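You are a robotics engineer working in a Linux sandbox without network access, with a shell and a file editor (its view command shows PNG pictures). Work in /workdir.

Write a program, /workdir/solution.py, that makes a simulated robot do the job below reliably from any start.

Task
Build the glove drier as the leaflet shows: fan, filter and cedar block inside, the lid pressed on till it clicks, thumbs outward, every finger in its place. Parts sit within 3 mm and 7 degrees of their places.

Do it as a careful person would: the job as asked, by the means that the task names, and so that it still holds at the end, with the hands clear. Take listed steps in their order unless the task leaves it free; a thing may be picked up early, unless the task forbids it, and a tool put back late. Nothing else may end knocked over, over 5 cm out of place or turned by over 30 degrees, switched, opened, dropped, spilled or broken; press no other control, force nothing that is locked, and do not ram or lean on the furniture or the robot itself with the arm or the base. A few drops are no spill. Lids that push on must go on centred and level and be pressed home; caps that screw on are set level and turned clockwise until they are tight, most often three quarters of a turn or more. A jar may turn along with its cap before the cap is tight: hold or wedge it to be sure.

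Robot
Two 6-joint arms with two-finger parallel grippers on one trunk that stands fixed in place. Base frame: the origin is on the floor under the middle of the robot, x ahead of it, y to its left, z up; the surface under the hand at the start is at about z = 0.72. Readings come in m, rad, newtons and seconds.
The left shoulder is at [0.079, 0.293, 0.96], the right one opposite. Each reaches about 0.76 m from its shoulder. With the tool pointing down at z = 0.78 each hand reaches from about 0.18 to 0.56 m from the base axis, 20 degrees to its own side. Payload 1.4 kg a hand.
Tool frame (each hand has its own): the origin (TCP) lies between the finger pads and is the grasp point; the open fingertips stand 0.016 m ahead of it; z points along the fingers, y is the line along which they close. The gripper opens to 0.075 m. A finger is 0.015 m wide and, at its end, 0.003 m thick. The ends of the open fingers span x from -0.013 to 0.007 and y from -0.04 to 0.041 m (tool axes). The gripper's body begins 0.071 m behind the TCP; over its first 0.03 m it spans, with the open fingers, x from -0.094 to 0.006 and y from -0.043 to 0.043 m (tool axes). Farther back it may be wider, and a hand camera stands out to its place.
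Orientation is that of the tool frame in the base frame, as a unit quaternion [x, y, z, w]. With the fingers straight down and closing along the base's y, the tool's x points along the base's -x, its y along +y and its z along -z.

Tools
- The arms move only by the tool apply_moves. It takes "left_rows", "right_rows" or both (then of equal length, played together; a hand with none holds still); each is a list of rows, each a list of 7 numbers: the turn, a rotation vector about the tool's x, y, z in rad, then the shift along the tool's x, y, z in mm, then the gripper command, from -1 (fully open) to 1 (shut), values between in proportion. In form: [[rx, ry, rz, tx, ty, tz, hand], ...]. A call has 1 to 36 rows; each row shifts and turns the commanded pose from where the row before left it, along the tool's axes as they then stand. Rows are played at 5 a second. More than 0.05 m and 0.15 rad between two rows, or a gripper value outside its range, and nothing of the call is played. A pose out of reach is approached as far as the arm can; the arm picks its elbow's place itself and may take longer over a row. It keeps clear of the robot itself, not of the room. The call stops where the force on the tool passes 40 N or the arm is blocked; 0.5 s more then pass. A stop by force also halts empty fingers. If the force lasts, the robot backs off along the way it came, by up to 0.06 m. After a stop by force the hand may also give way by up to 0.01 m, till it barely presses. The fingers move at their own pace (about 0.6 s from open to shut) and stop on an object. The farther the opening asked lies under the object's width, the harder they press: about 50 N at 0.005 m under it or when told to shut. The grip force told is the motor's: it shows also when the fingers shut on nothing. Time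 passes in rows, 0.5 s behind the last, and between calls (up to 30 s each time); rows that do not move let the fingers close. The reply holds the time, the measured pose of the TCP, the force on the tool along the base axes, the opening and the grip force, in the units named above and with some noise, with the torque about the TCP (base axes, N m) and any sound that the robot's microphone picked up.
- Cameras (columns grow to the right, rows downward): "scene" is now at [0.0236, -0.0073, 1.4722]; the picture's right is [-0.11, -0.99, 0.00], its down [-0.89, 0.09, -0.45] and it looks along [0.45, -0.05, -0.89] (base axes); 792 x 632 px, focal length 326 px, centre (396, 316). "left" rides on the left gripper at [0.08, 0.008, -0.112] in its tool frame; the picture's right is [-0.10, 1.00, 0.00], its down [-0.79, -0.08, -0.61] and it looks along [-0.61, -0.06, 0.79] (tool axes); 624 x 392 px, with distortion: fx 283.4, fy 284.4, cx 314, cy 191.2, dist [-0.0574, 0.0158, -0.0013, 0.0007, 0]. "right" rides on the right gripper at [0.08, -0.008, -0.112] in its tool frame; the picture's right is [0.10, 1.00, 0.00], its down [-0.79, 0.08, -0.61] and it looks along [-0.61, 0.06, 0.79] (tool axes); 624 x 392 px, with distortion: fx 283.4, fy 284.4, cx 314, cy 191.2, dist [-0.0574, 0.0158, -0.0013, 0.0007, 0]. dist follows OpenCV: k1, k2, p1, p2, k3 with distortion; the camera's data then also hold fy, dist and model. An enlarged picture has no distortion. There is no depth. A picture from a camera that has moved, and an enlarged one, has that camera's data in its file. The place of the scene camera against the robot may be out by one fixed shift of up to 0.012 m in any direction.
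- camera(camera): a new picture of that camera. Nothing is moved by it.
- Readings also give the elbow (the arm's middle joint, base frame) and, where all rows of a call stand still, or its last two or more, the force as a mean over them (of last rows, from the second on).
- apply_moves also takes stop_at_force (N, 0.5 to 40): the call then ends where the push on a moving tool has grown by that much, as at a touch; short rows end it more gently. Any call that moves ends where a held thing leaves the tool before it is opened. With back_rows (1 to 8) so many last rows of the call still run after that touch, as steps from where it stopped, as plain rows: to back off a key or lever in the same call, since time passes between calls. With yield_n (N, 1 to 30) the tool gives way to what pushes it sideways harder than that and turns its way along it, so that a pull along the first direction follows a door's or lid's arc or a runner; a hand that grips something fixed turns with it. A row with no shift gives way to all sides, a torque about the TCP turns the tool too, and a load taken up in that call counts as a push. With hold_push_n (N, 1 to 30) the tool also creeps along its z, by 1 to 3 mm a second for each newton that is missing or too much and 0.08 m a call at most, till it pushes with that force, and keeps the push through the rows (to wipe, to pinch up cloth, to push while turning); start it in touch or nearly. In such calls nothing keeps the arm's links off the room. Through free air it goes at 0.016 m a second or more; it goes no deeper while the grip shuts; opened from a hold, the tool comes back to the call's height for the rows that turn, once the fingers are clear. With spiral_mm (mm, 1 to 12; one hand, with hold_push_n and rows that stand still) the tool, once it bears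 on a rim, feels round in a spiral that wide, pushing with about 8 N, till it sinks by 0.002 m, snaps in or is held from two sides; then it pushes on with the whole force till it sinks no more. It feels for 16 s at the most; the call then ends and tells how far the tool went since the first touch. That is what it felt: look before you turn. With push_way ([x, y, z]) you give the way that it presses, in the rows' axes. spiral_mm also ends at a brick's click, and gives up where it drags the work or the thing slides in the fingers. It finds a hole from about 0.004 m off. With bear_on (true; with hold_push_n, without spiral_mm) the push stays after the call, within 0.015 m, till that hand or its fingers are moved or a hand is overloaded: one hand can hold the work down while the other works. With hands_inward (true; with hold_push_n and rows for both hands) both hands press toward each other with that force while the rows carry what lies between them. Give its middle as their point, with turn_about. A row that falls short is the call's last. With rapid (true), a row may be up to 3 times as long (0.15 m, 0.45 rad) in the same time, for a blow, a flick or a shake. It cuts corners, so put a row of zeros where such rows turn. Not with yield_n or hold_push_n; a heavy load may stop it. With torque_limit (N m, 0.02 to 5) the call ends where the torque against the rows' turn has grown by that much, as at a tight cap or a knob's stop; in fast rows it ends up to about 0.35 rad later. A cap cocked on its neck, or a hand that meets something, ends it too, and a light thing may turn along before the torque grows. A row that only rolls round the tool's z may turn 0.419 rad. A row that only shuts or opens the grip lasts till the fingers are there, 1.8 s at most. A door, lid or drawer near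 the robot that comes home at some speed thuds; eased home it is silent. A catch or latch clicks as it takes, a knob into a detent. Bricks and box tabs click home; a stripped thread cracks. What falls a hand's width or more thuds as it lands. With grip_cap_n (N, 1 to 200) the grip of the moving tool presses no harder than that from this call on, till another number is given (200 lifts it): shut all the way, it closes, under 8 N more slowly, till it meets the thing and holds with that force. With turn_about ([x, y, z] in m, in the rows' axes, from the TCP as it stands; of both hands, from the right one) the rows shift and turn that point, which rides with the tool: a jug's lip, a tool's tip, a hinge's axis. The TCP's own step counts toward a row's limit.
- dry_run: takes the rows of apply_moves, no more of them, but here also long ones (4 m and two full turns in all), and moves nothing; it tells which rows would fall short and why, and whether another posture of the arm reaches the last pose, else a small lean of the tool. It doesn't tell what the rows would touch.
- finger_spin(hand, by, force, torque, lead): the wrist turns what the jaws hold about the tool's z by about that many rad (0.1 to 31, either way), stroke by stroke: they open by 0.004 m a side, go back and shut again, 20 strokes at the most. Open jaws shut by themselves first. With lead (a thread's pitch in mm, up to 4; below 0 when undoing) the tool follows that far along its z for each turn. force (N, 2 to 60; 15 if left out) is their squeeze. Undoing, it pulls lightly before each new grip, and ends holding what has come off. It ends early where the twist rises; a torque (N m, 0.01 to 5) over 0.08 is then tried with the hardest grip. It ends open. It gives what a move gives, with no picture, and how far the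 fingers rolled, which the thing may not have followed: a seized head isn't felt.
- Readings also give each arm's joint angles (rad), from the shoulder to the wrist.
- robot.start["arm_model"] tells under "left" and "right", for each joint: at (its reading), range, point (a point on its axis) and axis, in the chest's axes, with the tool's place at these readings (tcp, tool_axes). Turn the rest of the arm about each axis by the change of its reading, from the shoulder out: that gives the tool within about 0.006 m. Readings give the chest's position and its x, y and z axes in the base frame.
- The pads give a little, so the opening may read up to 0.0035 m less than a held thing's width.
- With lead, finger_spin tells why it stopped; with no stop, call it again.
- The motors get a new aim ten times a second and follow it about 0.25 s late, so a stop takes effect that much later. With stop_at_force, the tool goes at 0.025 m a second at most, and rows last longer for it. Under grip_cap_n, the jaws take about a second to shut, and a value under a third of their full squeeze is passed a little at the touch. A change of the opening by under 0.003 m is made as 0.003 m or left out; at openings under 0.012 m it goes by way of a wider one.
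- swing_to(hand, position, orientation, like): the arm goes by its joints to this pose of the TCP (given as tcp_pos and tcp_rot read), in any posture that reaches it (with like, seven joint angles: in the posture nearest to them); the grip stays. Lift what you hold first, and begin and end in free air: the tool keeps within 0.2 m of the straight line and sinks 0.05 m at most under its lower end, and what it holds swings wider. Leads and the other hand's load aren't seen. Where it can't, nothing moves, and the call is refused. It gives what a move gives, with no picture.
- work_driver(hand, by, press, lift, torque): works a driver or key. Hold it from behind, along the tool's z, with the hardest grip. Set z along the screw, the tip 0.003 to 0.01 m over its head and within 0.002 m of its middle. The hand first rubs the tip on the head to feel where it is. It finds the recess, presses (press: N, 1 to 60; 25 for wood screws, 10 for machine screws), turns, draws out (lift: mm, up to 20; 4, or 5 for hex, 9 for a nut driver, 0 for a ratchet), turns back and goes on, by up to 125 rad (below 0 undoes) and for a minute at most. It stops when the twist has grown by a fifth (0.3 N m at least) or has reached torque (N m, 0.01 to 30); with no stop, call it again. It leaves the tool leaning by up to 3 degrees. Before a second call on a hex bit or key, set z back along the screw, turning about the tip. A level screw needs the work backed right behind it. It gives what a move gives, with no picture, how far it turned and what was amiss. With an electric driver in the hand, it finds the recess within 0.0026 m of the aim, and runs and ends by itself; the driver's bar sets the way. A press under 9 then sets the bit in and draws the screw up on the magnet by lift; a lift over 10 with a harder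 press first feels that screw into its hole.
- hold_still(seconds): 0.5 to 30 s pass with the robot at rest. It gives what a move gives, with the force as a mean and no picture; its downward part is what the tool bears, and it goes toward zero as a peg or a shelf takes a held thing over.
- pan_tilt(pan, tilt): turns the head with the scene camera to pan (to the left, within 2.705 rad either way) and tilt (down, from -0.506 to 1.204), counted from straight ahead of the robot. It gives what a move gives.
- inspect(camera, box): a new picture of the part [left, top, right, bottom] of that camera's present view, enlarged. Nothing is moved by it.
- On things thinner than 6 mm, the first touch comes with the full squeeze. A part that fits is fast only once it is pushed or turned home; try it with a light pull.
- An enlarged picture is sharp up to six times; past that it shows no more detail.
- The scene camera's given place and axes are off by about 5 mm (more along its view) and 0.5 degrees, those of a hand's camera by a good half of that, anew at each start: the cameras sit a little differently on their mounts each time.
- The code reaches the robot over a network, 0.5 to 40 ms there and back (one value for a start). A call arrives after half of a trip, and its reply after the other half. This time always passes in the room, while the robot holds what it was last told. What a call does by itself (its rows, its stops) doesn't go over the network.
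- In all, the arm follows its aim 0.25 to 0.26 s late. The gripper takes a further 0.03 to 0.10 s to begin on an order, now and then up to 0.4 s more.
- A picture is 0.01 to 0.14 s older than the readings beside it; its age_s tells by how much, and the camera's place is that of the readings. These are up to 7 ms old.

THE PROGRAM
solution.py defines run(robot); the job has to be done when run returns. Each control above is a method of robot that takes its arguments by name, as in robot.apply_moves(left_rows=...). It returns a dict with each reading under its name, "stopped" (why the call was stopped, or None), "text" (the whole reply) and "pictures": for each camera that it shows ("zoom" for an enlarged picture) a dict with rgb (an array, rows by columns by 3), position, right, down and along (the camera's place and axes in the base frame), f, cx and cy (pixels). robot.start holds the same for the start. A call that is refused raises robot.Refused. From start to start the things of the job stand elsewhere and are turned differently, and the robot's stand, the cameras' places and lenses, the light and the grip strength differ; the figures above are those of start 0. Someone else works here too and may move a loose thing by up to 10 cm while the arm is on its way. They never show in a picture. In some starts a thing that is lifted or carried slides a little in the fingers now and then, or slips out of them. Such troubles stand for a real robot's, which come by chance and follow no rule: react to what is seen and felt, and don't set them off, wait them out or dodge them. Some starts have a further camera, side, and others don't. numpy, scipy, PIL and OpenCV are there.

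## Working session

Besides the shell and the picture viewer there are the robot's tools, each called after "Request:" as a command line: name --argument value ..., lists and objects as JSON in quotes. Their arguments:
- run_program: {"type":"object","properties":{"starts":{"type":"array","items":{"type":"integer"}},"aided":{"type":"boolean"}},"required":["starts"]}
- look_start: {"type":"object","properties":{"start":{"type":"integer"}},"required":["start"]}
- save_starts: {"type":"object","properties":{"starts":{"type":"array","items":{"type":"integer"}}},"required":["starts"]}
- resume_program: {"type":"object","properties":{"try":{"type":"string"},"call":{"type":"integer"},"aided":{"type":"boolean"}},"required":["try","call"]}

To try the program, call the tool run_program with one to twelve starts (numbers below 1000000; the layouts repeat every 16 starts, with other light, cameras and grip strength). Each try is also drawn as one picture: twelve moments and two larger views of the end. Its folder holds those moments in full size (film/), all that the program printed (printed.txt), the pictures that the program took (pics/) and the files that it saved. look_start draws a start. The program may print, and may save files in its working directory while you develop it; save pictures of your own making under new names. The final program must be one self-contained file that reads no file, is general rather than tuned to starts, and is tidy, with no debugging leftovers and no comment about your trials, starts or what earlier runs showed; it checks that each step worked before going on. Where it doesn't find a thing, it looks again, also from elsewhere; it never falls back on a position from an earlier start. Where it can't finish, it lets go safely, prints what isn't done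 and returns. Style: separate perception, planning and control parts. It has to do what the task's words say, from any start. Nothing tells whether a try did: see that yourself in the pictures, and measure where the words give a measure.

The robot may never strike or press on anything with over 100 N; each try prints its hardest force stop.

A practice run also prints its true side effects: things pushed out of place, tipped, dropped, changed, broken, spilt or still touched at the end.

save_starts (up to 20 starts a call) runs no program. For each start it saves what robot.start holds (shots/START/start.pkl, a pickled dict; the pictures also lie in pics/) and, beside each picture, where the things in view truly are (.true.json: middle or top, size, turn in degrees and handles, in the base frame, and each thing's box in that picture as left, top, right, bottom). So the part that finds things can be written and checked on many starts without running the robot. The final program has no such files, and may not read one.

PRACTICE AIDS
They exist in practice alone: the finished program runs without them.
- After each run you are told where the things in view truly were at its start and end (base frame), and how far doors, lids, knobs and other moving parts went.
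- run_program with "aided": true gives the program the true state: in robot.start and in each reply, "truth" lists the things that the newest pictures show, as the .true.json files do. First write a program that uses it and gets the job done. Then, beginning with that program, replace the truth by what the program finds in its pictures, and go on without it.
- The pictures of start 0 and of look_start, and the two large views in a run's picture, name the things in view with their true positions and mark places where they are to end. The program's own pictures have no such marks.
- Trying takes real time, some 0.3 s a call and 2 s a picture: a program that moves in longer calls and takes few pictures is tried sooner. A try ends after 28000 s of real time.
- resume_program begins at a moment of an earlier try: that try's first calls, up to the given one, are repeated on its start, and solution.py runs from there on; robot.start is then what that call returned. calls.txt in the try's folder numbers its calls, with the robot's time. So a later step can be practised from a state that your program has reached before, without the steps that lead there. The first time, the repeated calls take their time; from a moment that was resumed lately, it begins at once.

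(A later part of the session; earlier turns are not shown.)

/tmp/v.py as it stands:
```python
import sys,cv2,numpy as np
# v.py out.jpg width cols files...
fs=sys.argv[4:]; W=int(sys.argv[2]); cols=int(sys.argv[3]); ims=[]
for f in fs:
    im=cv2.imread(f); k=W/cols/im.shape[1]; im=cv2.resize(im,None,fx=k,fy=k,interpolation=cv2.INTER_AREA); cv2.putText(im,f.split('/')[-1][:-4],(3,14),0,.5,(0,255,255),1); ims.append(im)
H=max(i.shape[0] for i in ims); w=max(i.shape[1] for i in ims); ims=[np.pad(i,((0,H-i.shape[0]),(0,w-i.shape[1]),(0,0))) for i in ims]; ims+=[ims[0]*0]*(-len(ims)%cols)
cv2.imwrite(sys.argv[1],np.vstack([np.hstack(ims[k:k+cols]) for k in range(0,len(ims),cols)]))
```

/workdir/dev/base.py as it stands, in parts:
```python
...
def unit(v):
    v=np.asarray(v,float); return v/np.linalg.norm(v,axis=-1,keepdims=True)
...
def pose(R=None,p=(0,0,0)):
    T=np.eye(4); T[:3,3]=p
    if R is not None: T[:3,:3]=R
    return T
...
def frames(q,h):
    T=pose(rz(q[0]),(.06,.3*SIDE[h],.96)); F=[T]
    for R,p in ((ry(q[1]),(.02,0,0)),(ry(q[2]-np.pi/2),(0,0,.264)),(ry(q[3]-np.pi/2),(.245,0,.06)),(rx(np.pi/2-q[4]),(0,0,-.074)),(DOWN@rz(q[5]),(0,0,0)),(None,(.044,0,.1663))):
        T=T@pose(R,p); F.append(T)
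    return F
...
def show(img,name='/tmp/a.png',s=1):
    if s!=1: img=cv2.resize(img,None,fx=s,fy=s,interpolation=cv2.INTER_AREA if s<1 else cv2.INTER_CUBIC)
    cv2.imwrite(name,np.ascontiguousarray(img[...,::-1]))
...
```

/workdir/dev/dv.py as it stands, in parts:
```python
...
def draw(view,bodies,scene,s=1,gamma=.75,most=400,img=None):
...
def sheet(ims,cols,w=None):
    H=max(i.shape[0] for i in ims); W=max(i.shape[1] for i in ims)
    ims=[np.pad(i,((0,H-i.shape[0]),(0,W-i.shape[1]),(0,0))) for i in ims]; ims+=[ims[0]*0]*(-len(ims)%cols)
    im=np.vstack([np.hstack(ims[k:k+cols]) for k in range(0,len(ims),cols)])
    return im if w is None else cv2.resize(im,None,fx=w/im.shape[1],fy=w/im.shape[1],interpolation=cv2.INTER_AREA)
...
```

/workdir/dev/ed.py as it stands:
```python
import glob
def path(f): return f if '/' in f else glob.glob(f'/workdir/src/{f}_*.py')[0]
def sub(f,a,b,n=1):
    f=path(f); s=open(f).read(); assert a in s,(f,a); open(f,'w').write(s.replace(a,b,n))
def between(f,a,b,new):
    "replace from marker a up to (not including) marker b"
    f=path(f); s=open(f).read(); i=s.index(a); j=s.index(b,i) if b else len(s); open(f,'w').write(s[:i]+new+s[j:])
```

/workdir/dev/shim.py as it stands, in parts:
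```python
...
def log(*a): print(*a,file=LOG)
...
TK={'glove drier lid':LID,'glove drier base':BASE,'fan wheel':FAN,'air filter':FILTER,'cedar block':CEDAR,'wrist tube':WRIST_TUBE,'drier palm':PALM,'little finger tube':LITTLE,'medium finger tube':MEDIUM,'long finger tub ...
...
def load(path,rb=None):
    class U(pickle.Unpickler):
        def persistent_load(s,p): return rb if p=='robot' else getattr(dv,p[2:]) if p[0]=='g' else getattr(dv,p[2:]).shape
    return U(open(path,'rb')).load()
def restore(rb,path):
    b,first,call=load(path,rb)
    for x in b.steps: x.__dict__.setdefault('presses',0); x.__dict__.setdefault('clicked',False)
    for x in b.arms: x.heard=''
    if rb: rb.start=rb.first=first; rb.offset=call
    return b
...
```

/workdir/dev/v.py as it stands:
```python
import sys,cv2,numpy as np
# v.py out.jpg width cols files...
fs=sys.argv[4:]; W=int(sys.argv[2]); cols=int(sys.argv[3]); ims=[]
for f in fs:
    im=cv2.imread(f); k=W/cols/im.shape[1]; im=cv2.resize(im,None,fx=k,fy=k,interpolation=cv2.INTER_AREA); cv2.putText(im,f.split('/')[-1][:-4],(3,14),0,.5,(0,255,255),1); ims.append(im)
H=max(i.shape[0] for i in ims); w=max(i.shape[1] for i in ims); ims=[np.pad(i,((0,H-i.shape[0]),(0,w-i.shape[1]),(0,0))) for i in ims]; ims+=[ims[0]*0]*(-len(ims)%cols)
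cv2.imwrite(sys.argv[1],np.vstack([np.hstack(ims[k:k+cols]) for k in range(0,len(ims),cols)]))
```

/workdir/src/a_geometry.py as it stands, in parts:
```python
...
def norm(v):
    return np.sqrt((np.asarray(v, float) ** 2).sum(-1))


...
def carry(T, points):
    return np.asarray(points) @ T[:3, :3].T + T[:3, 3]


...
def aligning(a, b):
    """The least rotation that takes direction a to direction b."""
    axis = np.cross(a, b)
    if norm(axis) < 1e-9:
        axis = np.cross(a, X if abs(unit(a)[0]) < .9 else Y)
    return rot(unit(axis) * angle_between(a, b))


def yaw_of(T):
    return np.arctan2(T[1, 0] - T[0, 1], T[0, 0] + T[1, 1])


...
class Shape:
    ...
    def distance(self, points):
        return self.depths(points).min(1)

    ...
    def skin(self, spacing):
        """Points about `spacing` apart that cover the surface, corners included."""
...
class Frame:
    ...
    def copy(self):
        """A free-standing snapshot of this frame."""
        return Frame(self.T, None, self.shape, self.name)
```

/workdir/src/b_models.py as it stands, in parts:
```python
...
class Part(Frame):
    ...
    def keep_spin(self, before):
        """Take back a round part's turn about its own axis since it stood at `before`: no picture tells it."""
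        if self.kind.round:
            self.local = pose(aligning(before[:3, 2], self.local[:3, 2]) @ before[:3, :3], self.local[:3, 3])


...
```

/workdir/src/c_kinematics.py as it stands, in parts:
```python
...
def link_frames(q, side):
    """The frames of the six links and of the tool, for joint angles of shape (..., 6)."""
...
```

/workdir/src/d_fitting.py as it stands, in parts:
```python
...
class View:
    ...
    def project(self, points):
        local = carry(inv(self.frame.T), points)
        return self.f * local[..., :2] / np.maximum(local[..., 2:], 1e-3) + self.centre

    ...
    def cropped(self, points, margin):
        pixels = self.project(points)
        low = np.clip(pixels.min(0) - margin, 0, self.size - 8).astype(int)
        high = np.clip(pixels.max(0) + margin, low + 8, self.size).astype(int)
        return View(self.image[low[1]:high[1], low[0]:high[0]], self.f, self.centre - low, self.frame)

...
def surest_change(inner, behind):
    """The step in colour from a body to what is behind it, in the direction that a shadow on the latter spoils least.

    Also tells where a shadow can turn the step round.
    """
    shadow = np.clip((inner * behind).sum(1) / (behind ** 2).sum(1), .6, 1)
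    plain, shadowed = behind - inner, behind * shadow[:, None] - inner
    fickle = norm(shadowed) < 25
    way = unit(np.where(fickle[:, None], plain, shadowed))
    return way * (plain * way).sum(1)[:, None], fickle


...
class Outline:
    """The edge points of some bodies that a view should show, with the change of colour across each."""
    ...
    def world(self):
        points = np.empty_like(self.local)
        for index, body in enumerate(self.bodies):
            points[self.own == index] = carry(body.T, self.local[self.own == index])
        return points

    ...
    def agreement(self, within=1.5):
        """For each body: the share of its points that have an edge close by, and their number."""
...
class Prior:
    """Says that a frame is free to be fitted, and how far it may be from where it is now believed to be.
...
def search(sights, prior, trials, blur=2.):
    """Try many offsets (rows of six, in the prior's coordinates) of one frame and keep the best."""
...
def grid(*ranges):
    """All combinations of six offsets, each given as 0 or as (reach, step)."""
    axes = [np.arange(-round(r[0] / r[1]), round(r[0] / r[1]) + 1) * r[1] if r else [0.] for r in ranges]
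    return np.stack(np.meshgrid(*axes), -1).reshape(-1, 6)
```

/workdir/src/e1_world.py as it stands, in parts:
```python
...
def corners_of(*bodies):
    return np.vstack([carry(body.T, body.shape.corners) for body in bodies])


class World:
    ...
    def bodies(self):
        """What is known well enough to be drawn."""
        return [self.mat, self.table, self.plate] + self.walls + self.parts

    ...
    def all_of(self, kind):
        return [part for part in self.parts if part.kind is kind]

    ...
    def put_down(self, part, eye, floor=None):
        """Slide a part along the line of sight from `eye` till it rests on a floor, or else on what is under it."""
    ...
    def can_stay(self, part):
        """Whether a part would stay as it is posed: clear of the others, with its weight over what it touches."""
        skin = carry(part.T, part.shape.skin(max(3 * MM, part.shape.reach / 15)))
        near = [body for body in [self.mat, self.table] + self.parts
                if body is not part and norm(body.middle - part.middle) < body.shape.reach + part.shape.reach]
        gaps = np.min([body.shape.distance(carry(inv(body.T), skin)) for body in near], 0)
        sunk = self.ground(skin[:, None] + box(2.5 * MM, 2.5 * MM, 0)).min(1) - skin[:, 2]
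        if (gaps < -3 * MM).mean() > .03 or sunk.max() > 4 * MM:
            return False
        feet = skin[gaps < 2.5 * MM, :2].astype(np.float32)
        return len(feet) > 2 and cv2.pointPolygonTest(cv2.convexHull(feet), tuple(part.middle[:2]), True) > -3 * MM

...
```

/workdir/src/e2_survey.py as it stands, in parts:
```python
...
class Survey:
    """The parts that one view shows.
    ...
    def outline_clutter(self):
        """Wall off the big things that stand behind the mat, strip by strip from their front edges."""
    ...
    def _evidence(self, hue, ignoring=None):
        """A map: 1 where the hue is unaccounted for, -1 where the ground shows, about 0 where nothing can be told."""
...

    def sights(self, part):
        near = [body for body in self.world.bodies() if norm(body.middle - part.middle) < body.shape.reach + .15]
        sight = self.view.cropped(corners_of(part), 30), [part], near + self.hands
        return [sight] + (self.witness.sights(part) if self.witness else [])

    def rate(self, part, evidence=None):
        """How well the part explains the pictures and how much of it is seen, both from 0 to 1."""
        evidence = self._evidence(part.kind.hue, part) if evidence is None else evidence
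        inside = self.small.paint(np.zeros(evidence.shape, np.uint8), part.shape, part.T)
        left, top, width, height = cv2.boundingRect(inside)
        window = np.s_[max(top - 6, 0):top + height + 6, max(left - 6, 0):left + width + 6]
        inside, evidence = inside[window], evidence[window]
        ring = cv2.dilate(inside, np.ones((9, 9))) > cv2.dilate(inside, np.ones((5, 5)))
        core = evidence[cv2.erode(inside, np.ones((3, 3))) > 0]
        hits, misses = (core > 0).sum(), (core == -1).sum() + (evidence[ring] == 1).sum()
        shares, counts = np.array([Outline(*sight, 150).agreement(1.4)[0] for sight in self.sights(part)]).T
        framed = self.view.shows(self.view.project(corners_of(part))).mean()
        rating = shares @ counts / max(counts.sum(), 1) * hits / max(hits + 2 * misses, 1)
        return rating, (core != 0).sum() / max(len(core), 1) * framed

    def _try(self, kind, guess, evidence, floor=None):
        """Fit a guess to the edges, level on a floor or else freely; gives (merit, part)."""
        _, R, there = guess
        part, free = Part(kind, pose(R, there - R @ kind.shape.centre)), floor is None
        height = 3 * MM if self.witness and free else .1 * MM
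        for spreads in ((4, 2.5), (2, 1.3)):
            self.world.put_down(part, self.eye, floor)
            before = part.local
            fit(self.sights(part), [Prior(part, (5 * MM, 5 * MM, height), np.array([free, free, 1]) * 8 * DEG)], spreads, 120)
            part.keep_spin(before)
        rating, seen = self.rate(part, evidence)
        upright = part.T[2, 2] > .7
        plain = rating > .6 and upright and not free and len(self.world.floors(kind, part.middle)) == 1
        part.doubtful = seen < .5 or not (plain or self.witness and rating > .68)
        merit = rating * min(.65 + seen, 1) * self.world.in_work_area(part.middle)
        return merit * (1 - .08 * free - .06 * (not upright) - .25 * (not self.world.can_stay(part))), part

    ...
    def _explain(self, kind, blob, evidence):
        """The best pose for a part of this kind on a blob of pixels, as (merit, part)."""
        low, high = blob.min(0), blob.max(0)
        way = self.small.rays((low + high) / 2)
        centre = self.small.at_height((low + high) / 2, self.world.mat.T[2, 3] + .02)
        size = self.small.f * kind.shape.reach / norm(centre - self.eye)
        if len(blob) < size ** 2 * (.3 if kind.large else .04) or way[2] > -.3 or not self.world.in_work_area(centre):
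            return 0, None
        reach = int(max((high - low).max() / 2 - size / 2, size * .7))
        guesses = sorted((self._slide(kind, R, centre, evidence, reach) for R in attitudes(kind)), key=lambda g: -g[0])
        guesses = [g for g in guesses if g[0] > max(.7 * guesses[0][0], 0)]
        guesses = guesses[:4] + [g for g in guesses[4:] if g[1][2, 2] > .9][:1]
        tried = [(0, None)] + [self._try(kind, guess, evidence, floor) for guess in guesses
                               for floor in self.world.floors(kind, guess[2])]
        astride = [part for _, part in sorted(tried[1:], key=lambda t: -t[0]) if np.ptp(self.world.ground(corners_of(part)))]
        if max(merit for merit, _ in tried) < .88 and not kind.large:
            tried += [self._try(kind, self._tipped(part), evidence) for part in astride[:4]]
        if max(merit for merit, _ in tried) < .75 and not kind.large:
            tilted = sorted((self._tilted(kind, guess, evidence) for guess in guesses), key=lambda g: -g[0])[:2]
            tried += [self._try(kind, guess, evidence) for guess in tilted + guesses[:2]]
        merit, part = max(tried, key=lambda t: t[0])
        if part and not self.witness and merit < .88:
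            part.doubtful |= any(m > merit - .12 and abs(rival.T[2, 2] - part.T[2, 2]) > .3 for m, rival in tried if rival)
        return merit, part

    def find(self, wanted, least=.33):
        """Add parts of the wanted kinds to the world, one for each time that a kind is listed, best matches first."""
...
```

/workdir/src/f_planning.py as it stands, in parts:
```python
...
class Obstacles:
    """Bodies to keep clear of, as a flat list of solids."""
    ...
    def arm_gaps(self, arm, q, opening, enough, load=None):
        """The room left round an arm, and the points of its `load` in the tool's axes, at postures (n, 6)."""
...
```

View /tmp/a.jpg

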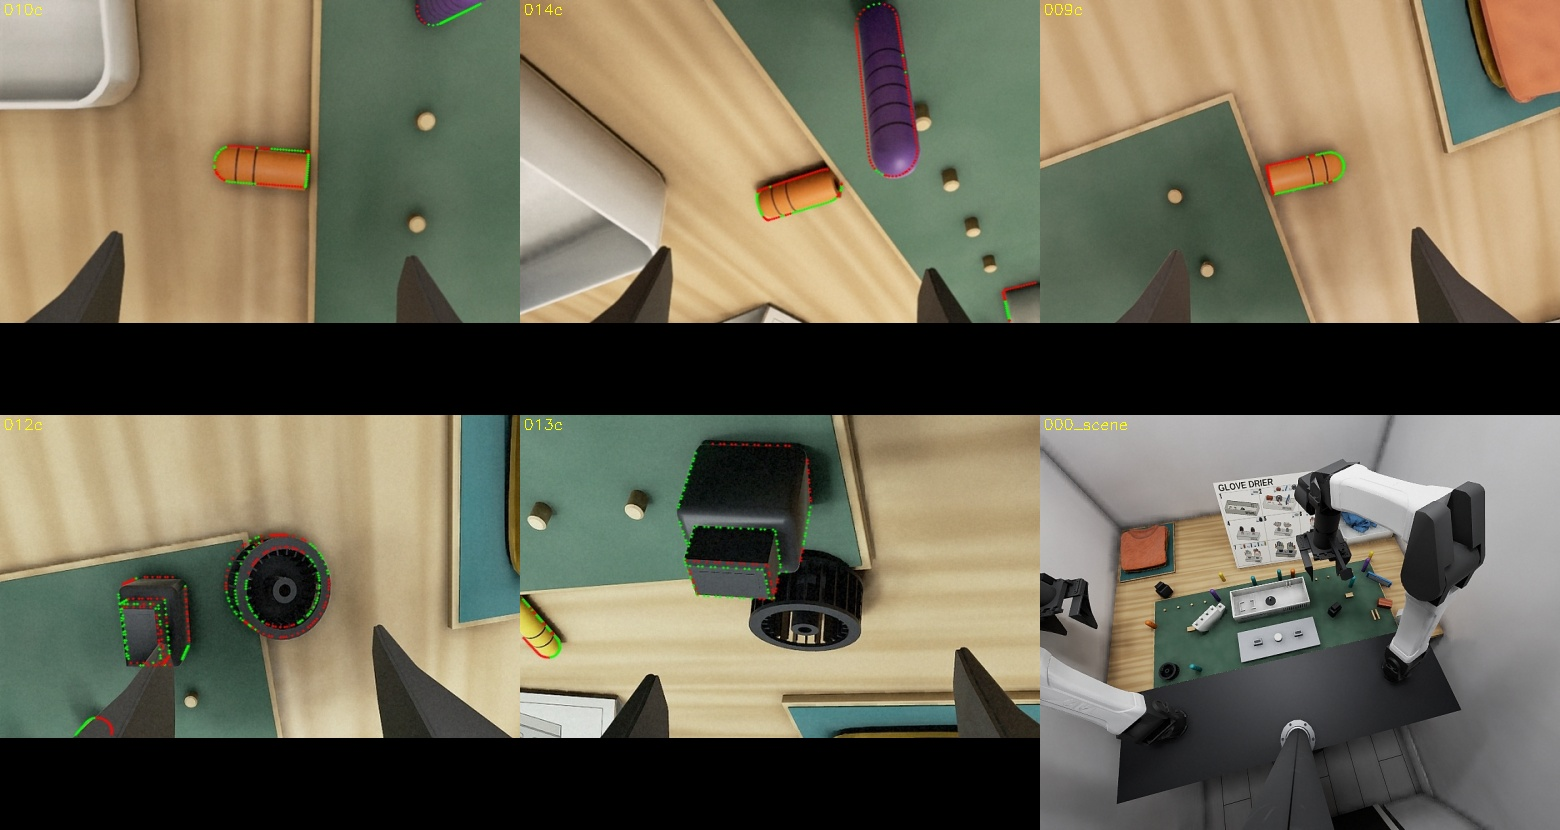

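```bash
cd /workdir; cat > /tmp/t.py <<'E'
import sys; sys.path.insert(0,'/workdir/dev')
from shim import *
b=restore(None,'/workdir/runs/028_start45/ck_0.pkl'); w=b.world; arm=b.arms[1]
print(w.mat.T[:3,3],yaw_of(w.mat.T))
for q in ([-1.058, -0.086, 1.953, 1.435, 1.361, 0.654],[-1.077, -0.099, 1.965, 1.447, 1.346, 0.705],[-1.159, -0.138,  2.007, 1.447, 1.292, 0.894]):
    q=np.array(q); F=arm.model.frames(q); O=Obstacles(w.walls)
    print([ (carry(F[l],p)[:,1].min()-r).round(3) for l,p,r in LIMB_BALLS], carry(F[6],HAND_POINTS)[:,1].min().round(3), F[3][:3,3], link_frames(q,-1)[3][:3,3], O.arm_gaps(arm,q[None],OPEN,.1))
L=pickle.load(open('/workdir/runs/028_start45/log.pkl','rb'))
print([ (n,r.get('right_joint angles')) for n,k,r in L[-26:-16] if n=='apply_moves'])
print([r['text'][:400] for n,k,r in L if r.get('stopped')][:1])
E
python /tmp/t.py; sed -n 1,148p src/c_*.py | grep -v '^$' | sed -n 1,60p
```

```text
[0.4193 0.0005 0.729 ] -0.00024383692837310725
[np.float64(-0.363), np.float64(-0.57), np.float64(-0.565)] -0.545 [ 0.1765 -0.5149  1.2094] [ 0.1822 -0.5171  1.2089] [0.0276]
[np.float64(-0.361), np.float64(-0.569), np.float64(-0.564)] -0.544 [ 0.1708 -0.5142  1.2094] [ 0.1765 -0.5164  1.2088] [0.0283]
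[np.float64(-0.356), np.float64(-0.569), np.float64(-0.564)] -0.548 [ 0.1485 -0.5135  1.2073] [ 0.1543 -0.5158  1.2069] [0.0289]
[('apply_moves', [-0.307, -0.101, 0.0, 1.599, 1.456, 1.569, -0.307]), ('apply_moves', [0.014, 0.967, 0.0, 1.044, 1.203, 2.012, -1.641]), ('apply_moves', [0.003, 0.665, 0.0, 1.621, 1.005, 1.983, -1.471])]
['clock: 90.2\nleft_tcp_pos: [0.2837, 0.3833, 1.0571]\nleft_tcp_rot: [-0.001, 0.995, 0.028, 0.092]\nleft_wrist_force: [-0.5, 0.4, -0.7]\nleft_moment: [0.01, 0.0, 0.01]\nleft_width: 0.0746\nleft_finger_force: 0.1\nleft_joint angles: [-0.302, -0.099, 0.0, 1.595, 1.452, 1.571, -0.3]\nleft_elbow: [0.0539, 0.298, 1.2231]\nright_tcp_pos: [0.1993, -0.4219, 0.9882]\nright_tcp_rot: [0.776, 0.615, 0.126, -0.063]\nright_']
# ======================================================================================
# The arms' kinematics
# ======================================================================================
SIDES = {"left": 1, "right": -1}
JOINT_RANGE = np.array([[-2.58, 2.58], [-1.53, 2.05], [.035, 3.05], [-1.535, 1.535], [.035, 3.1], [-2.059, 2.059]])
UPPER_ARM, FOREARM, WRIST, HAND = .264, (.245, .06), .074, np.array([.044, 0, .1663])
DOWNWARD = np.diag([-1., 1, -1])
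JOINT_AXES = np.array([Z, Y, Y, Y, -X, Z])
LINKS = [shift(.06, 0, .96), pose(None, (.02, 0, 0)), pose(rot(-Y * np.pi / 2), (0, 0, UPPER_ARM)),
         pose(rot(-Y * np.pi / 2), (FOREARM[0], 0, FOREARM[1])), pose(rot(X * np.pi / 2), (0, 0, -WRIST)),
         pose(DOWNWARD)]
LINK_MASSES = [(1, (0, 0, .13), 1.2), (2, (.12, 0, .05), .9), (3, (0, 0, -.04), .45), (4, (0, 0, -.02), .4),
               (5, (.005, 0, .07), .6)]
def turns(axis, angles):
    """Poses that turn about one axis by each of the angles."""
    K = np.zeros((4, 4))
    K[:3, :3] = np.cross(np.eye(3), axis)
    angles = np.asarray(angles)[..., None, None]
    return np.eye(4) + np.sin(angles) * K + (1 - np.cos(angles)) * (K @ K)
def link_frames(q, side):
    """The frames of the six links and of the tool, for joint angles of shape (..., 6)."""
    T, frames = shift(0, .3 * side, 0), []
    for joint, (link, axis) in enumerate(zip(LINKS, JOINT_AXES)):
        T = T @ link @ turns(axis, q[..., joint])
        frames.append(T)
    return frames + [T @ pose(None, HAND)]
def tool_pose(q, side):
    return link_frames(q, side)[-1]
def joint_angles(T, side):
    """The joint angles that put the tool at poses of shape (..., 4, 4); NaN where out of reach."""
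    wrist = T[..., :3, 3] - T[..., :3, :3] @ HAND - (.06, .3 * side, .96)
    q1 = np.arctan2(wrist[..., 1], wrist[..., 0])
    R = turns(Z, -q1) @ T
    q5 = np.arccos(np.clip(R[..., 1, 2], -1, 1))
    pitch = np.arctan2(-R[..., 0, 2], -R[..., 2, 2])
    out = np.hypot(wrist[..., 0], wrist[..., 1]) - .02 + WRIST * np.sin(pitch)
    up = wrist[..., 2] + WRIST * np.cos(pitch)
    a, b, d = UPPER_ARM, np.hypot(*FOREARM), np.hypot(out, up)
    with np.errstate(invalid="ignore"):
        q2 = np.arctan2(out, up) - np.arccos((a * a + d * d - b * b) / (2 * a * d))
        q3 = np.pi - np.arccos((a * a + b * b - d * d) / (2 * a * b)) + np.arctan2(FOREARM[1], FOREARM[0])
    roll = DOWNWARD @ (turns(X, q5 - np.pi / 2) @ turns(Y, -pitch) @ R)[..., :3, :3]
    return np.stack([q1, q2, q3, pitch - q2 - q3 + np.pi, q5, np.arctan2(roll[..., 1, 0], roll[..., 0, 0])], -1)
def joint_room(q):
    """How far, in rad, a posture is from the joints' ends, a stretched elbow and a locked wrist."""
    low, high = JOINT_RANGE[:, 0] + [0, 0, .36, 0, .2, 0], JOINT_RANGE[:, 1] - [0, 0, .1, 0, .2, 0]
    return np.nan_to_num(np.minimum(q - low, high - q).min(-1), nan=-1)
def jacobian(q, side):
    """Shift and turn of the tool, in the base's axes, for each joint."""
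    frames = link_frames(q, side)
    axes = np.array([T[:3, :3] @ axis for T, axis in zip(frames, JOINT_AXES)])
    return np.vstack([np.cross(axes, [frames[-1][:3, 3] - T[:3, 3] for T in frames[:6]]).T, axes.T])
def gravity_torques(q, side):
    """Rough torques of the arm's weight about its joints."""
    frames, torques = link_frames(q, side), np.zeros(q.shape)
    for link, centre, mass in LINK_MASSES:
        weight_at = (frames[link] @ np.r_[centre, 1])[..., :3]
        for joint, T in enumerate(frames[:link + 1]):
            moment = np.cross(weight_at - T[..., :3, 3], -9.81 * mass * Z)
            torques[..., joint] += (moment * (T[..., :3, :3] @ JOINT_AXES[joint])).sum(-1)
```

```bash
cd /workdir; ls runs/028_start45/film; cat runs/028_start45/calls.txt | tail -14 | cut -c1-100; python dev/v.py /tmp/a.jpg 1500 3 $(ls runs/028_start45/film/* | sed -n '10,12p')
```

```text
00_0s.png
01_6s.png
02_6s.png
03_27s.png
04_37s.png
05_45s.png
06_50s.png
07_60s.png
08_69s.png
09_89s.png
10_99s.png
11_103s.png
50 81.3 s dry_run
51 81.4 s dry_run
52 89.2 s apply_moves
53 90.2 s apply_moves
54 90.9 s swing_to
55 91.0 s dry_run
56 91.0 s dry_run
57 91.1 s dry_run
58 92.7 s apply_moves
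59 93.4 s swing_to
60 98.7 s apply_moves
61 103.0 s apply_moves
62 103.0 s inspect
63 103.3 s inspect
```

View /tmp/a.jpg

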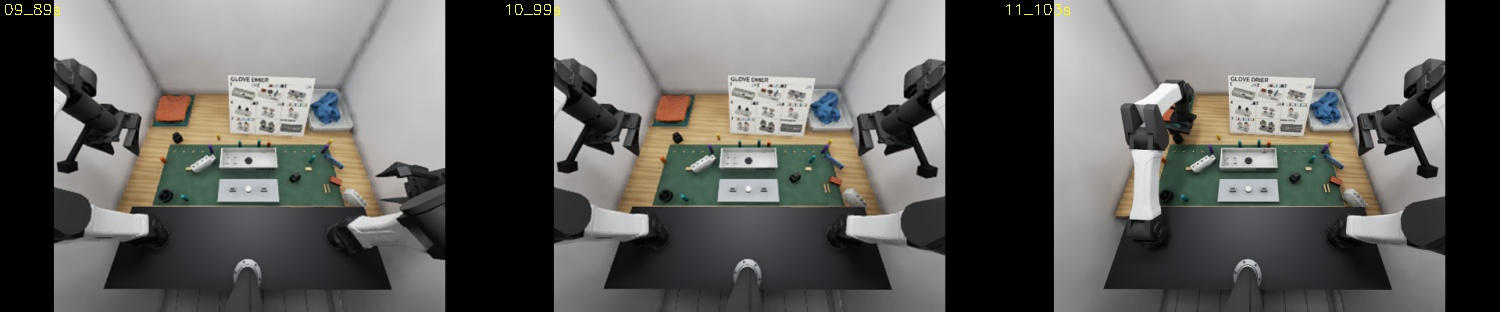

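```bash
cd /workdir; cat > dev/c1.py <<'E'
# replay closer looks: c1.py glob...
import sys; sys.path.insert(0,'/workdir/dev')
from shim import *
ims=[]
for f in sorted(sum([glob.glob('/workdir/runs/'+a+'c.pkl') for a in sys.argv[1:]],[])):
    s,wanted=load(f); w=s.world; known=list(w.parts); s.find(wanted); new=[p for p in w.parts if p not in known]
    L=pickle.load(open(f.split('/ov')[0]+'/log.pkl','rb')); tr=L[0][2].get('truth',[]); base=w.all_of(BASE)[0]; o=''
    for p in new:
        c=[t for t in tr if TK[t['name']] is p.kind]; mid=carry(inv(w.mat.T),p.middle)
        M=pose(rot(Z*(tr[0]['yaw']+90)*DEG),np.r_[tr[0]['centre'][:2],.729]); mid=carry(M,mid)
        t=min(c,key=lambda t:norm(t['centre']-mid)); e=mid-t['centre']
        o+=f" {p.name}{'?'*int(p.doubtful)} {p.merit:.2f} tilt {np.arccos(p.T[2,2])/DEG:.0f}"+(f"/{t.get('tilt',0)} e {norm(e)*1e3:.1f}" if norm(e)<.03 else '')+(f" dir {np.arctan2(p.T[1,2],p.T[0,2])/DEG:.0f}" if p.T[2,2]<.5 else '')
    print(f[-14:-12]+'/'+f[-7:-5],o or 'LOST '+wanted[0].name); ims.append(cv2.resize(draw(s.view,w.parts,w.bodies(),most=160),None,fx=.7,fy=.7,interpolation=cv2.INTER_AREA))
show(sheet(ims[:12],4),'/tmp/a.jpg')
E
python - <<'E'
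import sys; sys.path.insert(0,'/workdir/dev')
from ed import *
between('e2','    def sights(self, part):','        evidence = self._evidence(part.kind.hue, part) if','''    def sights(self, part):
        """The part in this picture and in those of the witnesses, each with a camera frame of its own."""
        near = [body for body in self.world.bodies() if norm(body.middle - part.middle) < body.shape.reach + .15]
        view = self.view.cropped(corners_of(part), 36)
        view.frame = view.frame.copy()
        return [(view, [part], near + self.hands)] + (self.witness.sights(part) if self.witness else [])

    def rate(self, part, evidence=None, sights=None):
        """How well the part explains the pictures and how much of it is seen, both from 0 to 1."""
''')
sub('e2','''[Outline(*sight, 150).agreement(1.4)[0] for sight in self.sights(part)]''','''[Outline(*sight, 150).agreement(1.4)[0] for sight in sights or self.sights(part)]''')
between('e2','        for spreads in ((4, 2.5), (2, 1.3)):','        upright = ','''        for spreads in ((4, 2.5), (2, 1.3)):
            self.world.put_down(part, self.eye, floor)
            before = part.local
            if spreads[0] > 2:
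                sights = self.sights(part)
                cameras = [Prior(view.frame, 1.2 * MM, 0) for view, _, _ in sights[1:]]
            fit(sights, [Prior(part, (5 * MM, 5 * MM, height), np.array([free, free, 1]) * 8 * DEG)] + cameras, spreads, 120)
            part.keep_spin(before)
        rating, seen = self.rate(part, evidence, sights)
''')
sub('e2','''        for spreads in ((4, 2.5), (2, 1.3)):
            self.world.put_down(part, self.eye, floor)
            before = part.local
            if spreads[0] > 2:
                sights = self.sights(part)
                cameras = [Prior(view.frame, 1.2 * MM, 0) for view, _, _ in sights[1:]]
''','''        self.world.put_down(part, self.eye, floor)
        sights = self.sights(part)
        cameras = [Prior(view.frame, 1.2 * MM, 0) for view, _, _ in sights[1:]]
        for spreads in ((6, 4, 2.5) if self.witness else (4, 2.5), (2, 1.3)):
            self.world.put_down(part, self.eye, floor)
            before = part.local
''')
E
time python dev/c1.py '028*/ov/*' | paste - - | cut -c1-150
```

```text
33/09  cedar block 0.81 tilt 22/24 e 1.3	35/09  medium finger? 0.51 tilt 0/0 e 0.9
35/10  filter 0.78 tilt 81/95 e 1.2 dir 47	35/11  palm 0.90 tilt 0/0 e 0.9
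35/12  palm 0.65 tilt 90/90 e 0.7 dir 79	35/13  fan 0.87 tilt 0/0 e 0.3
35/14  wrist tube 0.69 tilt 1/0 e 1.4	35/15  medium finger 0.78 tilt 0/0 e 0.6
37/09  cedar block 0.82 tilt 23/24 e 0.8	37/10  medium finger 0.66 tilt 2/0 e 0.3
38/09  thumb 0.73 tilt 0	38/10  palm 0.84 tilt 0/0 e 1.2
39/09  thumb 0.74 tilt 90/90 e 0.3 dir 176	39/10  little finger 0.89 tilt 0/0 e 0.8
39/11  medium finger? 0.50 tilt 90/76 e 9.7 dir -1	39/12  medium finger 0.76 tilt 90/90 e 0.4 dir 93
39/13  palm 0.88 tilt 0/0 e 1.1	40/09  wrist tube 0.65 tilt 0/0 e 0.2
41/09  thumb? 0.57 tilt 1	41/10  little finger 0.79 tilt 90/90 e 0.7 dir -1
41/11  medium finger 0.69 tilt 2/0 e 1.4	41/12  medium finger? 0.60 tilt 0/0 e 0.2
41/13  thumb 0.73 tilt 0	41/14  medium finger 0.86 tilt 0/0 e 1.4
42/09  cedar block 0.85 tilt 16/17 e 1.2	42/10  thumb? 0.63 tilt 90 dir -5
42/11  little finger 0.78 tilt 90/90 e 0.6 dir 0	42/12  palm 0.71 tilt 90/90 e 1.0 dir 98
42/13  wrist tube? 0.63 tilt 0/0 e 0.7	42/14  thumb? 0.54 tilt 90 dir -6
42/15  wrist tube 0.71 tilt 0/0 e 0.9	43/09  cedar block 0.84 tilt 16/17 e 1.1
43/10  little finger 0.79 tilt 90/90 e 1.7 dir -4	43/11  wrist tube 0.64 tilt 0/0 e 1.9
43/12  fan 0.72 tilt 14/14 e 1.9	43/13  fan? 0.50 tilt 15/14 e 2.4
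43/14  fan 0.67 tilt 14/14 e 2.0	44/09  thumb? 0.60 tilt 90 dir -5
44/10  palm 0.73 tilt 90/90 e 1.5 dir -3	44/11  wrist tube 0.68 tilt 0/0 e 0.1
44/12  wrist tube 0.65 tilt 14/14 e 2.2	44/13  thumb? 0.51 tilt 90 dir -5
44/14  wrist tube 0.68 tilt 14/14 e 2.0	45/09  thumb 0.95 tilt 0/0 e 1.4
45/10  little finger 0.77 tilt 1/0 e 1.1	45/11  filter 0.80 tilt 0/0 e 0.8
45/12  wrist tube 0.75 tilt 10/11 e 1.2	47/09  thumb? 0.49 tilt 89/90 e 1.0 dir -7
47/10  medium finger 0.71 tilt 0	47/11  medium finger 0.84 tilt 0/0 e 0.2
47/12  medium finger 0.75 tilt 99/99 e 0.5 dir -8	47/13  palm 0.68 tilt 90/90 e 0.6 dir -83
47/14  thumb? 0.61 tilt 90/90 e 1.6 dir -6	
real	0m36.134s
user	1m2.959s
sys	0m0.706s
```

```bash
cd /workdir; cat > /tmp/t.py <<'E'
import sys; sys.path.insert(0,'/workdir/dev')
from shim import *
ims=[]
for a in sys.argv[1:]:
    s,wanted=load(f'/workdir/runs/028_start{a[:2]}/ov/0{a[3:]}c.pkl'); w=s.world; known=list(w.parts); s.find(wanted); p=[p for p in w.parts if p not in known][0]
    si=s.sights(p); fit(si,[Prior(v.frame,1.2*MM,0) for v,_,_ in si],(4,2,1.3))
    print(a,[np.round(Outline(*x,150).agreement(1.4)[0],2) for x in si],s.rate(p,None,si))
    for v,b,sc in si[:2]: k=300/v.size.max(); ims.append(draw(v,b,sc,s=k,gamma=1,most=70))
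show(sheet(ims,6),'/tmp/a.jpg')
E
python /tmp/t.py 42/10 47/09 35/09 39/11 35/10 44/09
```

```text
42/10 [array([  0.53, 100.  ]), array([  0.82, 103.  ])] (np.float64(0.6792286041238725), np.float64(1.0))
47/09 [array([  0.49, 104.  ]), array([  0.75, 104.  ])] (np.float64(0.5076945539376252), np.float64(1.0))
35/09 [array([  0.95, 102.  ]), array([  1., 106.])] (np.float64(0.5064627994955865), np.float64(1.0))
39/11 [array([  0.37, 114.  ]), array([  0.4, 114. ]), array([  0.89, 110.  ])] (np.float64(0.5200434376628298), np.float64(1.0))
35/10 [array([  0.96, 150.  ]), array([  0.86, 150.  ])] (np.float64(0.9102313922411472), np.float64(1.0))
44/09 [array([  0.69, 100.  ]), array([  1., 123.])] (np.float64(0.636364369258614), np.float64(1.0))
```

View /tmp/a.jpg

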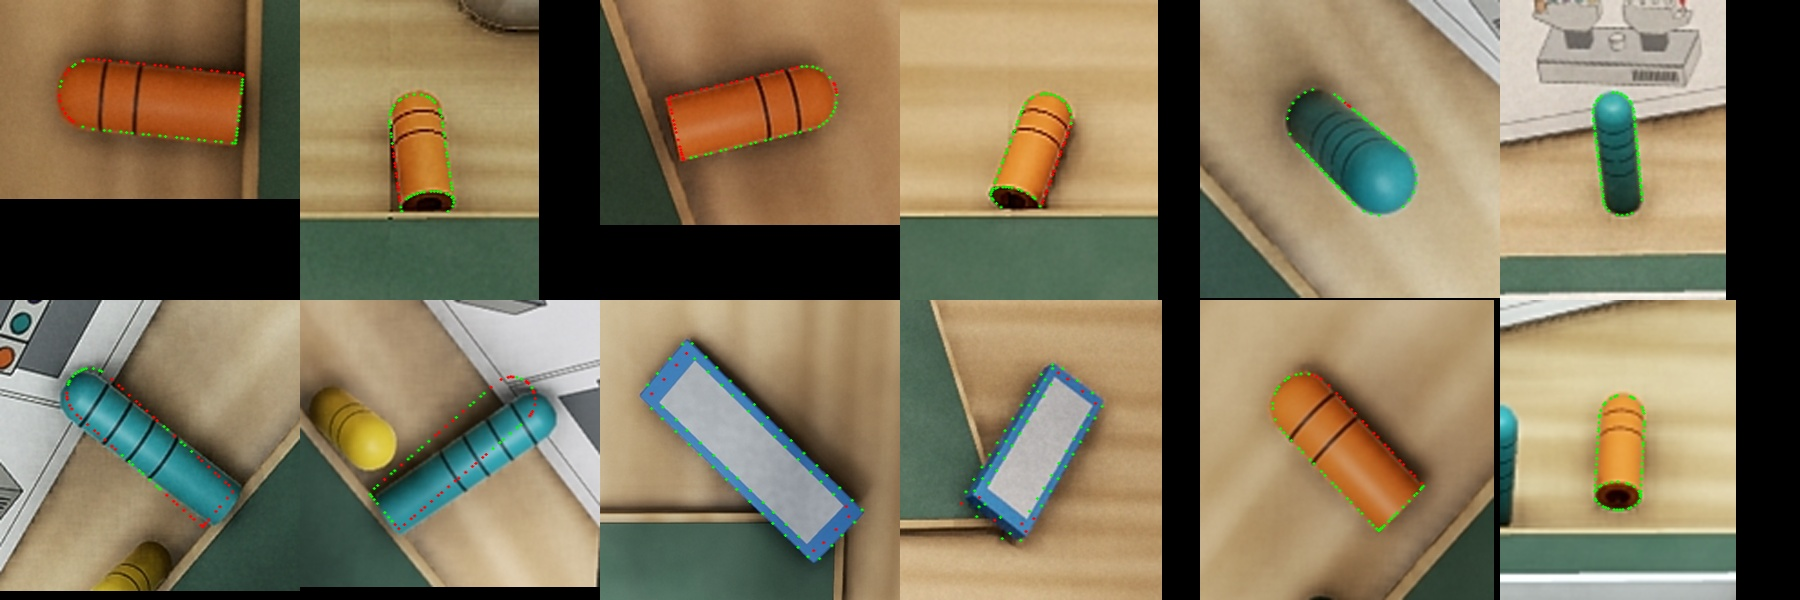

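```bash
cd /workdir; python - <<'E'
import sys; sys.path.insert(0,'/workdir/dev')
from ed import *
between('d','    shadow = np.clip((inner','    return way * (plain','''    plain, alike = behind - inner, (inner * behind).sum(1) / (behind ** 2).sum(1)
    way, fickle = unit(plain), np.ones(len(inner), bool)
    for deepest in (.6, .35):
        shadowed = behind * np.clip(alike, deepest, 1)[:, None] - inner
        clear = norm(shadowed) > 25
        way[clear], fickle[clear] = unit(shadowed[clear]), False
''')
sub('e1','''        feet = skin[gaps < 2.5 * MM, :2].astype(np.float32)
''','''        gaps = np.min([gaps] + [body.shape.distance(carry(inv(body.T), skin)) for body in self.clutter], 0)
        feet = skin[gaps < 2.5 * MM, :2].astype(np.float32)
''')
sub('e2','''    def _try(self, kind, guess, evidence, floor=None):
        """Fit a guess to the edges, level on a floor or else freely; gives (merit, part)."""
''','''    def _try(self, kind, guess, evidence, floor=None, leaning=False):
        """Fit a guess to the edges, level on a floor or else freely; gives (merit, part).

        For a part that may be `leaning` on something, what this picture can't tell is sought in the witnesses'.
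        """
''')
between('e2','        for spreads in ((6, 4, 2.5)','            before = part.local','''        if leaning:
            search(sights, Prior(part, .01, .3, aligning(Z, part.middle - self.eye)),
                   grid(0, 0, (.02, .002), (.42, .07), (.42, .07), 0), 2.5)
        for spreads in ((6, 4, 2.5) if self.witness else (4, 2.5), (2, 1.3)):
            if not leaning:
                self.world.put_down(part, self.eye, floor)
''')
sub('e2','''        merit, part = max(tried, key=lambda t: t[0])
        if part and not self.witness''','''        if max(merit for merit, _ in tried) < .65 and self.witness:
            tried += [self._try(kind, (0, part.T[:3, :3], part.middle), evidence, leaning=True)
                      for _, part in sorted(tried[1:], key=lambda t: -t[0])[:4]]
        merit, part = max(tried, key=lambda t: t[0])
        if part and not self.witness''')
E
python dev/c1.py '028*/ov/*' | paste - - - | cut -c1-170; cat > /tmp/t2.py <<'E'
import sys; sys.path.insert(0,'/workdir/dev')
from shim import *
ims=[]
for a in sys.argv[1:]:
    s,wanted=load(f'/workdir/runs/028_start{a[:2]}/ov/0{a[3:]}c.pkl'); im=s.small.image; h=np.zeros_like(im)
    for k,c in dict(rust=(255,100,0),yellow=(255,255,0),teal=(0,255,255),blue=(0,0,255),purple=(200,0,255),ground=(0,90,0),white=(255,255,255),black=(70,70,70)).items(): h[s.hues[k]]=c
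    h[s.behind]=h[s.behind]*.6+(80,0,0); ims+=[cv2.resize(x,None,fx=390/im.shape[1],fy=390/im.shape[1],interpolation=0) for x in (im,h)]
show(sheet(ims,4),'/tmp/a.jpg')
E
python /tmp/t2.py 35/09 41/12 41/09 40/09
```

```text
33/09  cedar block 0.88 tilt 22/24 e 1.3	35/09  medium finger? 0.52 tilt 0/0 e 0.8	35/10  filter 0.79 tilt 93/95 e 1.1 dir -133
35/11  palm 0.90 tilt 0/0 e 0.9	35/12  palm 0.65 tilt 90/90 e 0.7 dir 79	35/13  fan 0.88 tilt 0/0 e 0.3
35/14  wrist tube 0.69 tilt 1/0 e 1.4	35/15  medium finger 0.76 tilt 0/0 e 0.7	37/09  cedar block 0.89 tilt 23/24 e 0.9
37/10  medium finger 0.78 tilt 9/0 e 3.5	38/09  thumb 0.74 tilt 0	38/10  palm 0.84 tilt 0/0 e 1.2
39/09  thumb 0.84 tilt 90/90 e 0.4 dir 176	39/10  little finger 0.94 tilt 0/0 e 0.7	39/11  medium finger 0.57 tilt 76/76 e 0.6 dir -1
39/12  medium finger 0.89 tilt 90/90 e 0.2 dir 93	39/13  palm 0.88 tilt 0/0 e 1.1	40/09  wrist tube 0.65 tilt 0/0 e 0.2
41/09  thumb? 0.66 tilt 0	41/10  little finger 0.91 tilt 90/90 e 0.7 dir -2	41/11  medium finger 0.69 tilt 0/0 e 0.4
41/12  medium finger? 0.53 tilt 9/0 e 4.0	41/13  thumb 0.84 tilt 0	41/14  medium finger 0.77 tilt 0/0 e 1.4
42/09  cedar block 0.91 tilt 16/17 e 1.1	42/10  thumb 0.80 tilt 90 dir -6	42/11  little finger 0.93 tilt 90/90 e 0.6 dir 0
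42/12  palm 0.71 tilt 90/90 e 1.0 dir 98	42/13  wrist tube? 0.63 tilt 0/0 e 0.7	42/14  thumb 0.69 tilt 89 dir -6
42/15  wrist tube 0.71 tilt 0/0 e 0.9	43/09  cedar block 0.85 tilt 16/17 e 1.1	43/10  little finger 0.90 tilt 90/90 e 1.7 dir -4
43/11  wrist tube 0.64 tilt 0/0 e 1.9	43/12  fan 0.73 tilt 14/14 e 1.9	43/13  fan 0.67 tilt 14/14 e 2.2
43/14  fan 0.72 tilt 14/14 e 2.0	44/09  thumb 0.69 tilt 90 dir -6	44/10  palm 0.73 tilt 90/90 e 1.5 dir -3
44/11  wrist tube 0.68 tilt 0/0 e 0.1	44/12  wrist tube 0.71 tilt 13/14 e 1.8	44/13  thumb? 0.58 tilt 90 dir -6
44/14  wrist tube 0.66 tilt 14/14 e 2.0	45/09  thumb 0.96 tilt 0/0 e 1.3	45/10  little finger 0.80 tilt 0/0 e 0.4
45/11  filter 0.83 tilt 0/0 e 0.8	45/12  wrist tube 0.76 tilt 10/11 e 1.2	47/09  thumb 0.75 tilt 90/90 e 0.3 dir -7
47/10  medium finger 0.72 tilt 0	47/11  medium finger 0.86 tilt 0/0 e 0.2	47/12  medium finger 0.85 tilt 99/99 e 0.4 dir -8
47/13  palm 0.68 tilt 90/90 e 0.6 dir -83	47/14  thumb 0.82 tilt 90/90 e 1.6 dir -7	
```

View /tmp/a.jpg

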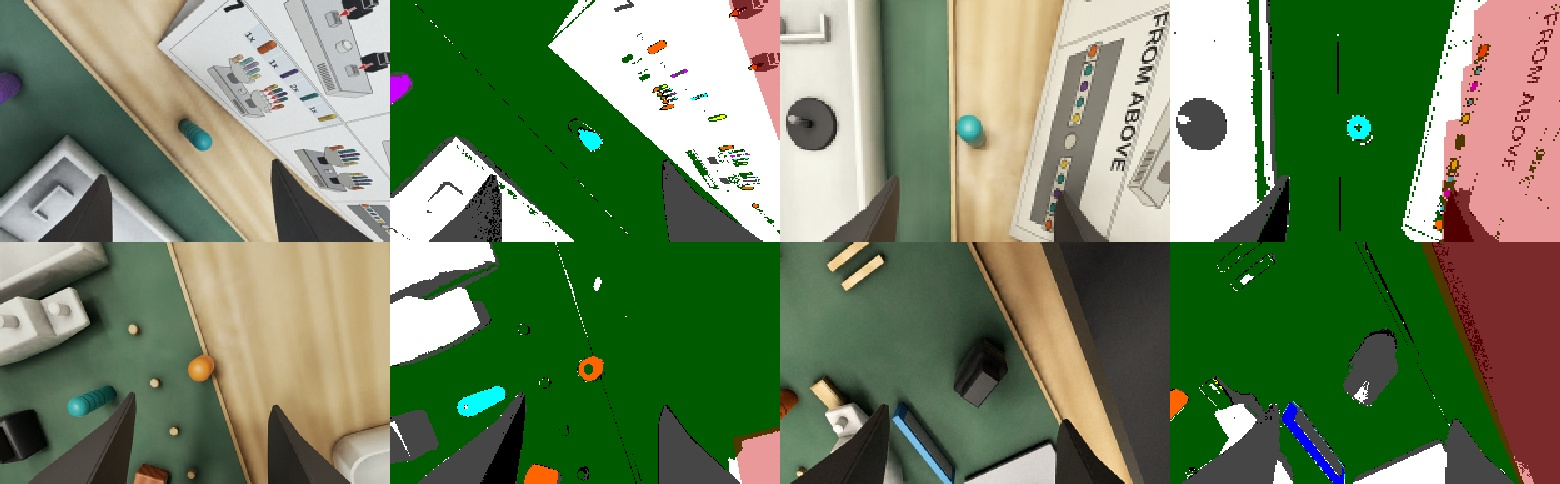

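```bash
cd /workdir; cat > dev/k1.py <<'E'
import sys; sys.path.insert(0,'/workdir/dev')
from shim import *
ims=[]
for s in sys.argv[1:]:
    b=restore(None,f'/workdir/runs/028_start{s}/ck_0.pkl'); w=b.world; o=b.place.overview; w.clutter=[]; o=Survey(w,o.view,o.hands); o.outline_clutter()
    im=o.small.image.copy(); im[o.behind]=im[o.behind]*.6+(100,0,0); im[o.hues['ground']&o.behind]=(0,120,0)
    px=o.small.project(carry(w.mat.T,box((.08,.45),.6,(0,0)))); lo=np.maximum(px.min(0),0).astype(int); hi=px.max(0).astype(int); ims.append(im[max(lo[1]-20,0):hi[1],lo[0]:hi[0]])
show(sheet(ims,3,1700),'/tmp/a.jpg')
E
python dev/k1.py 33 35 37 38 39 40 41 42 43 44 45 47
```

```text
(no output)
```

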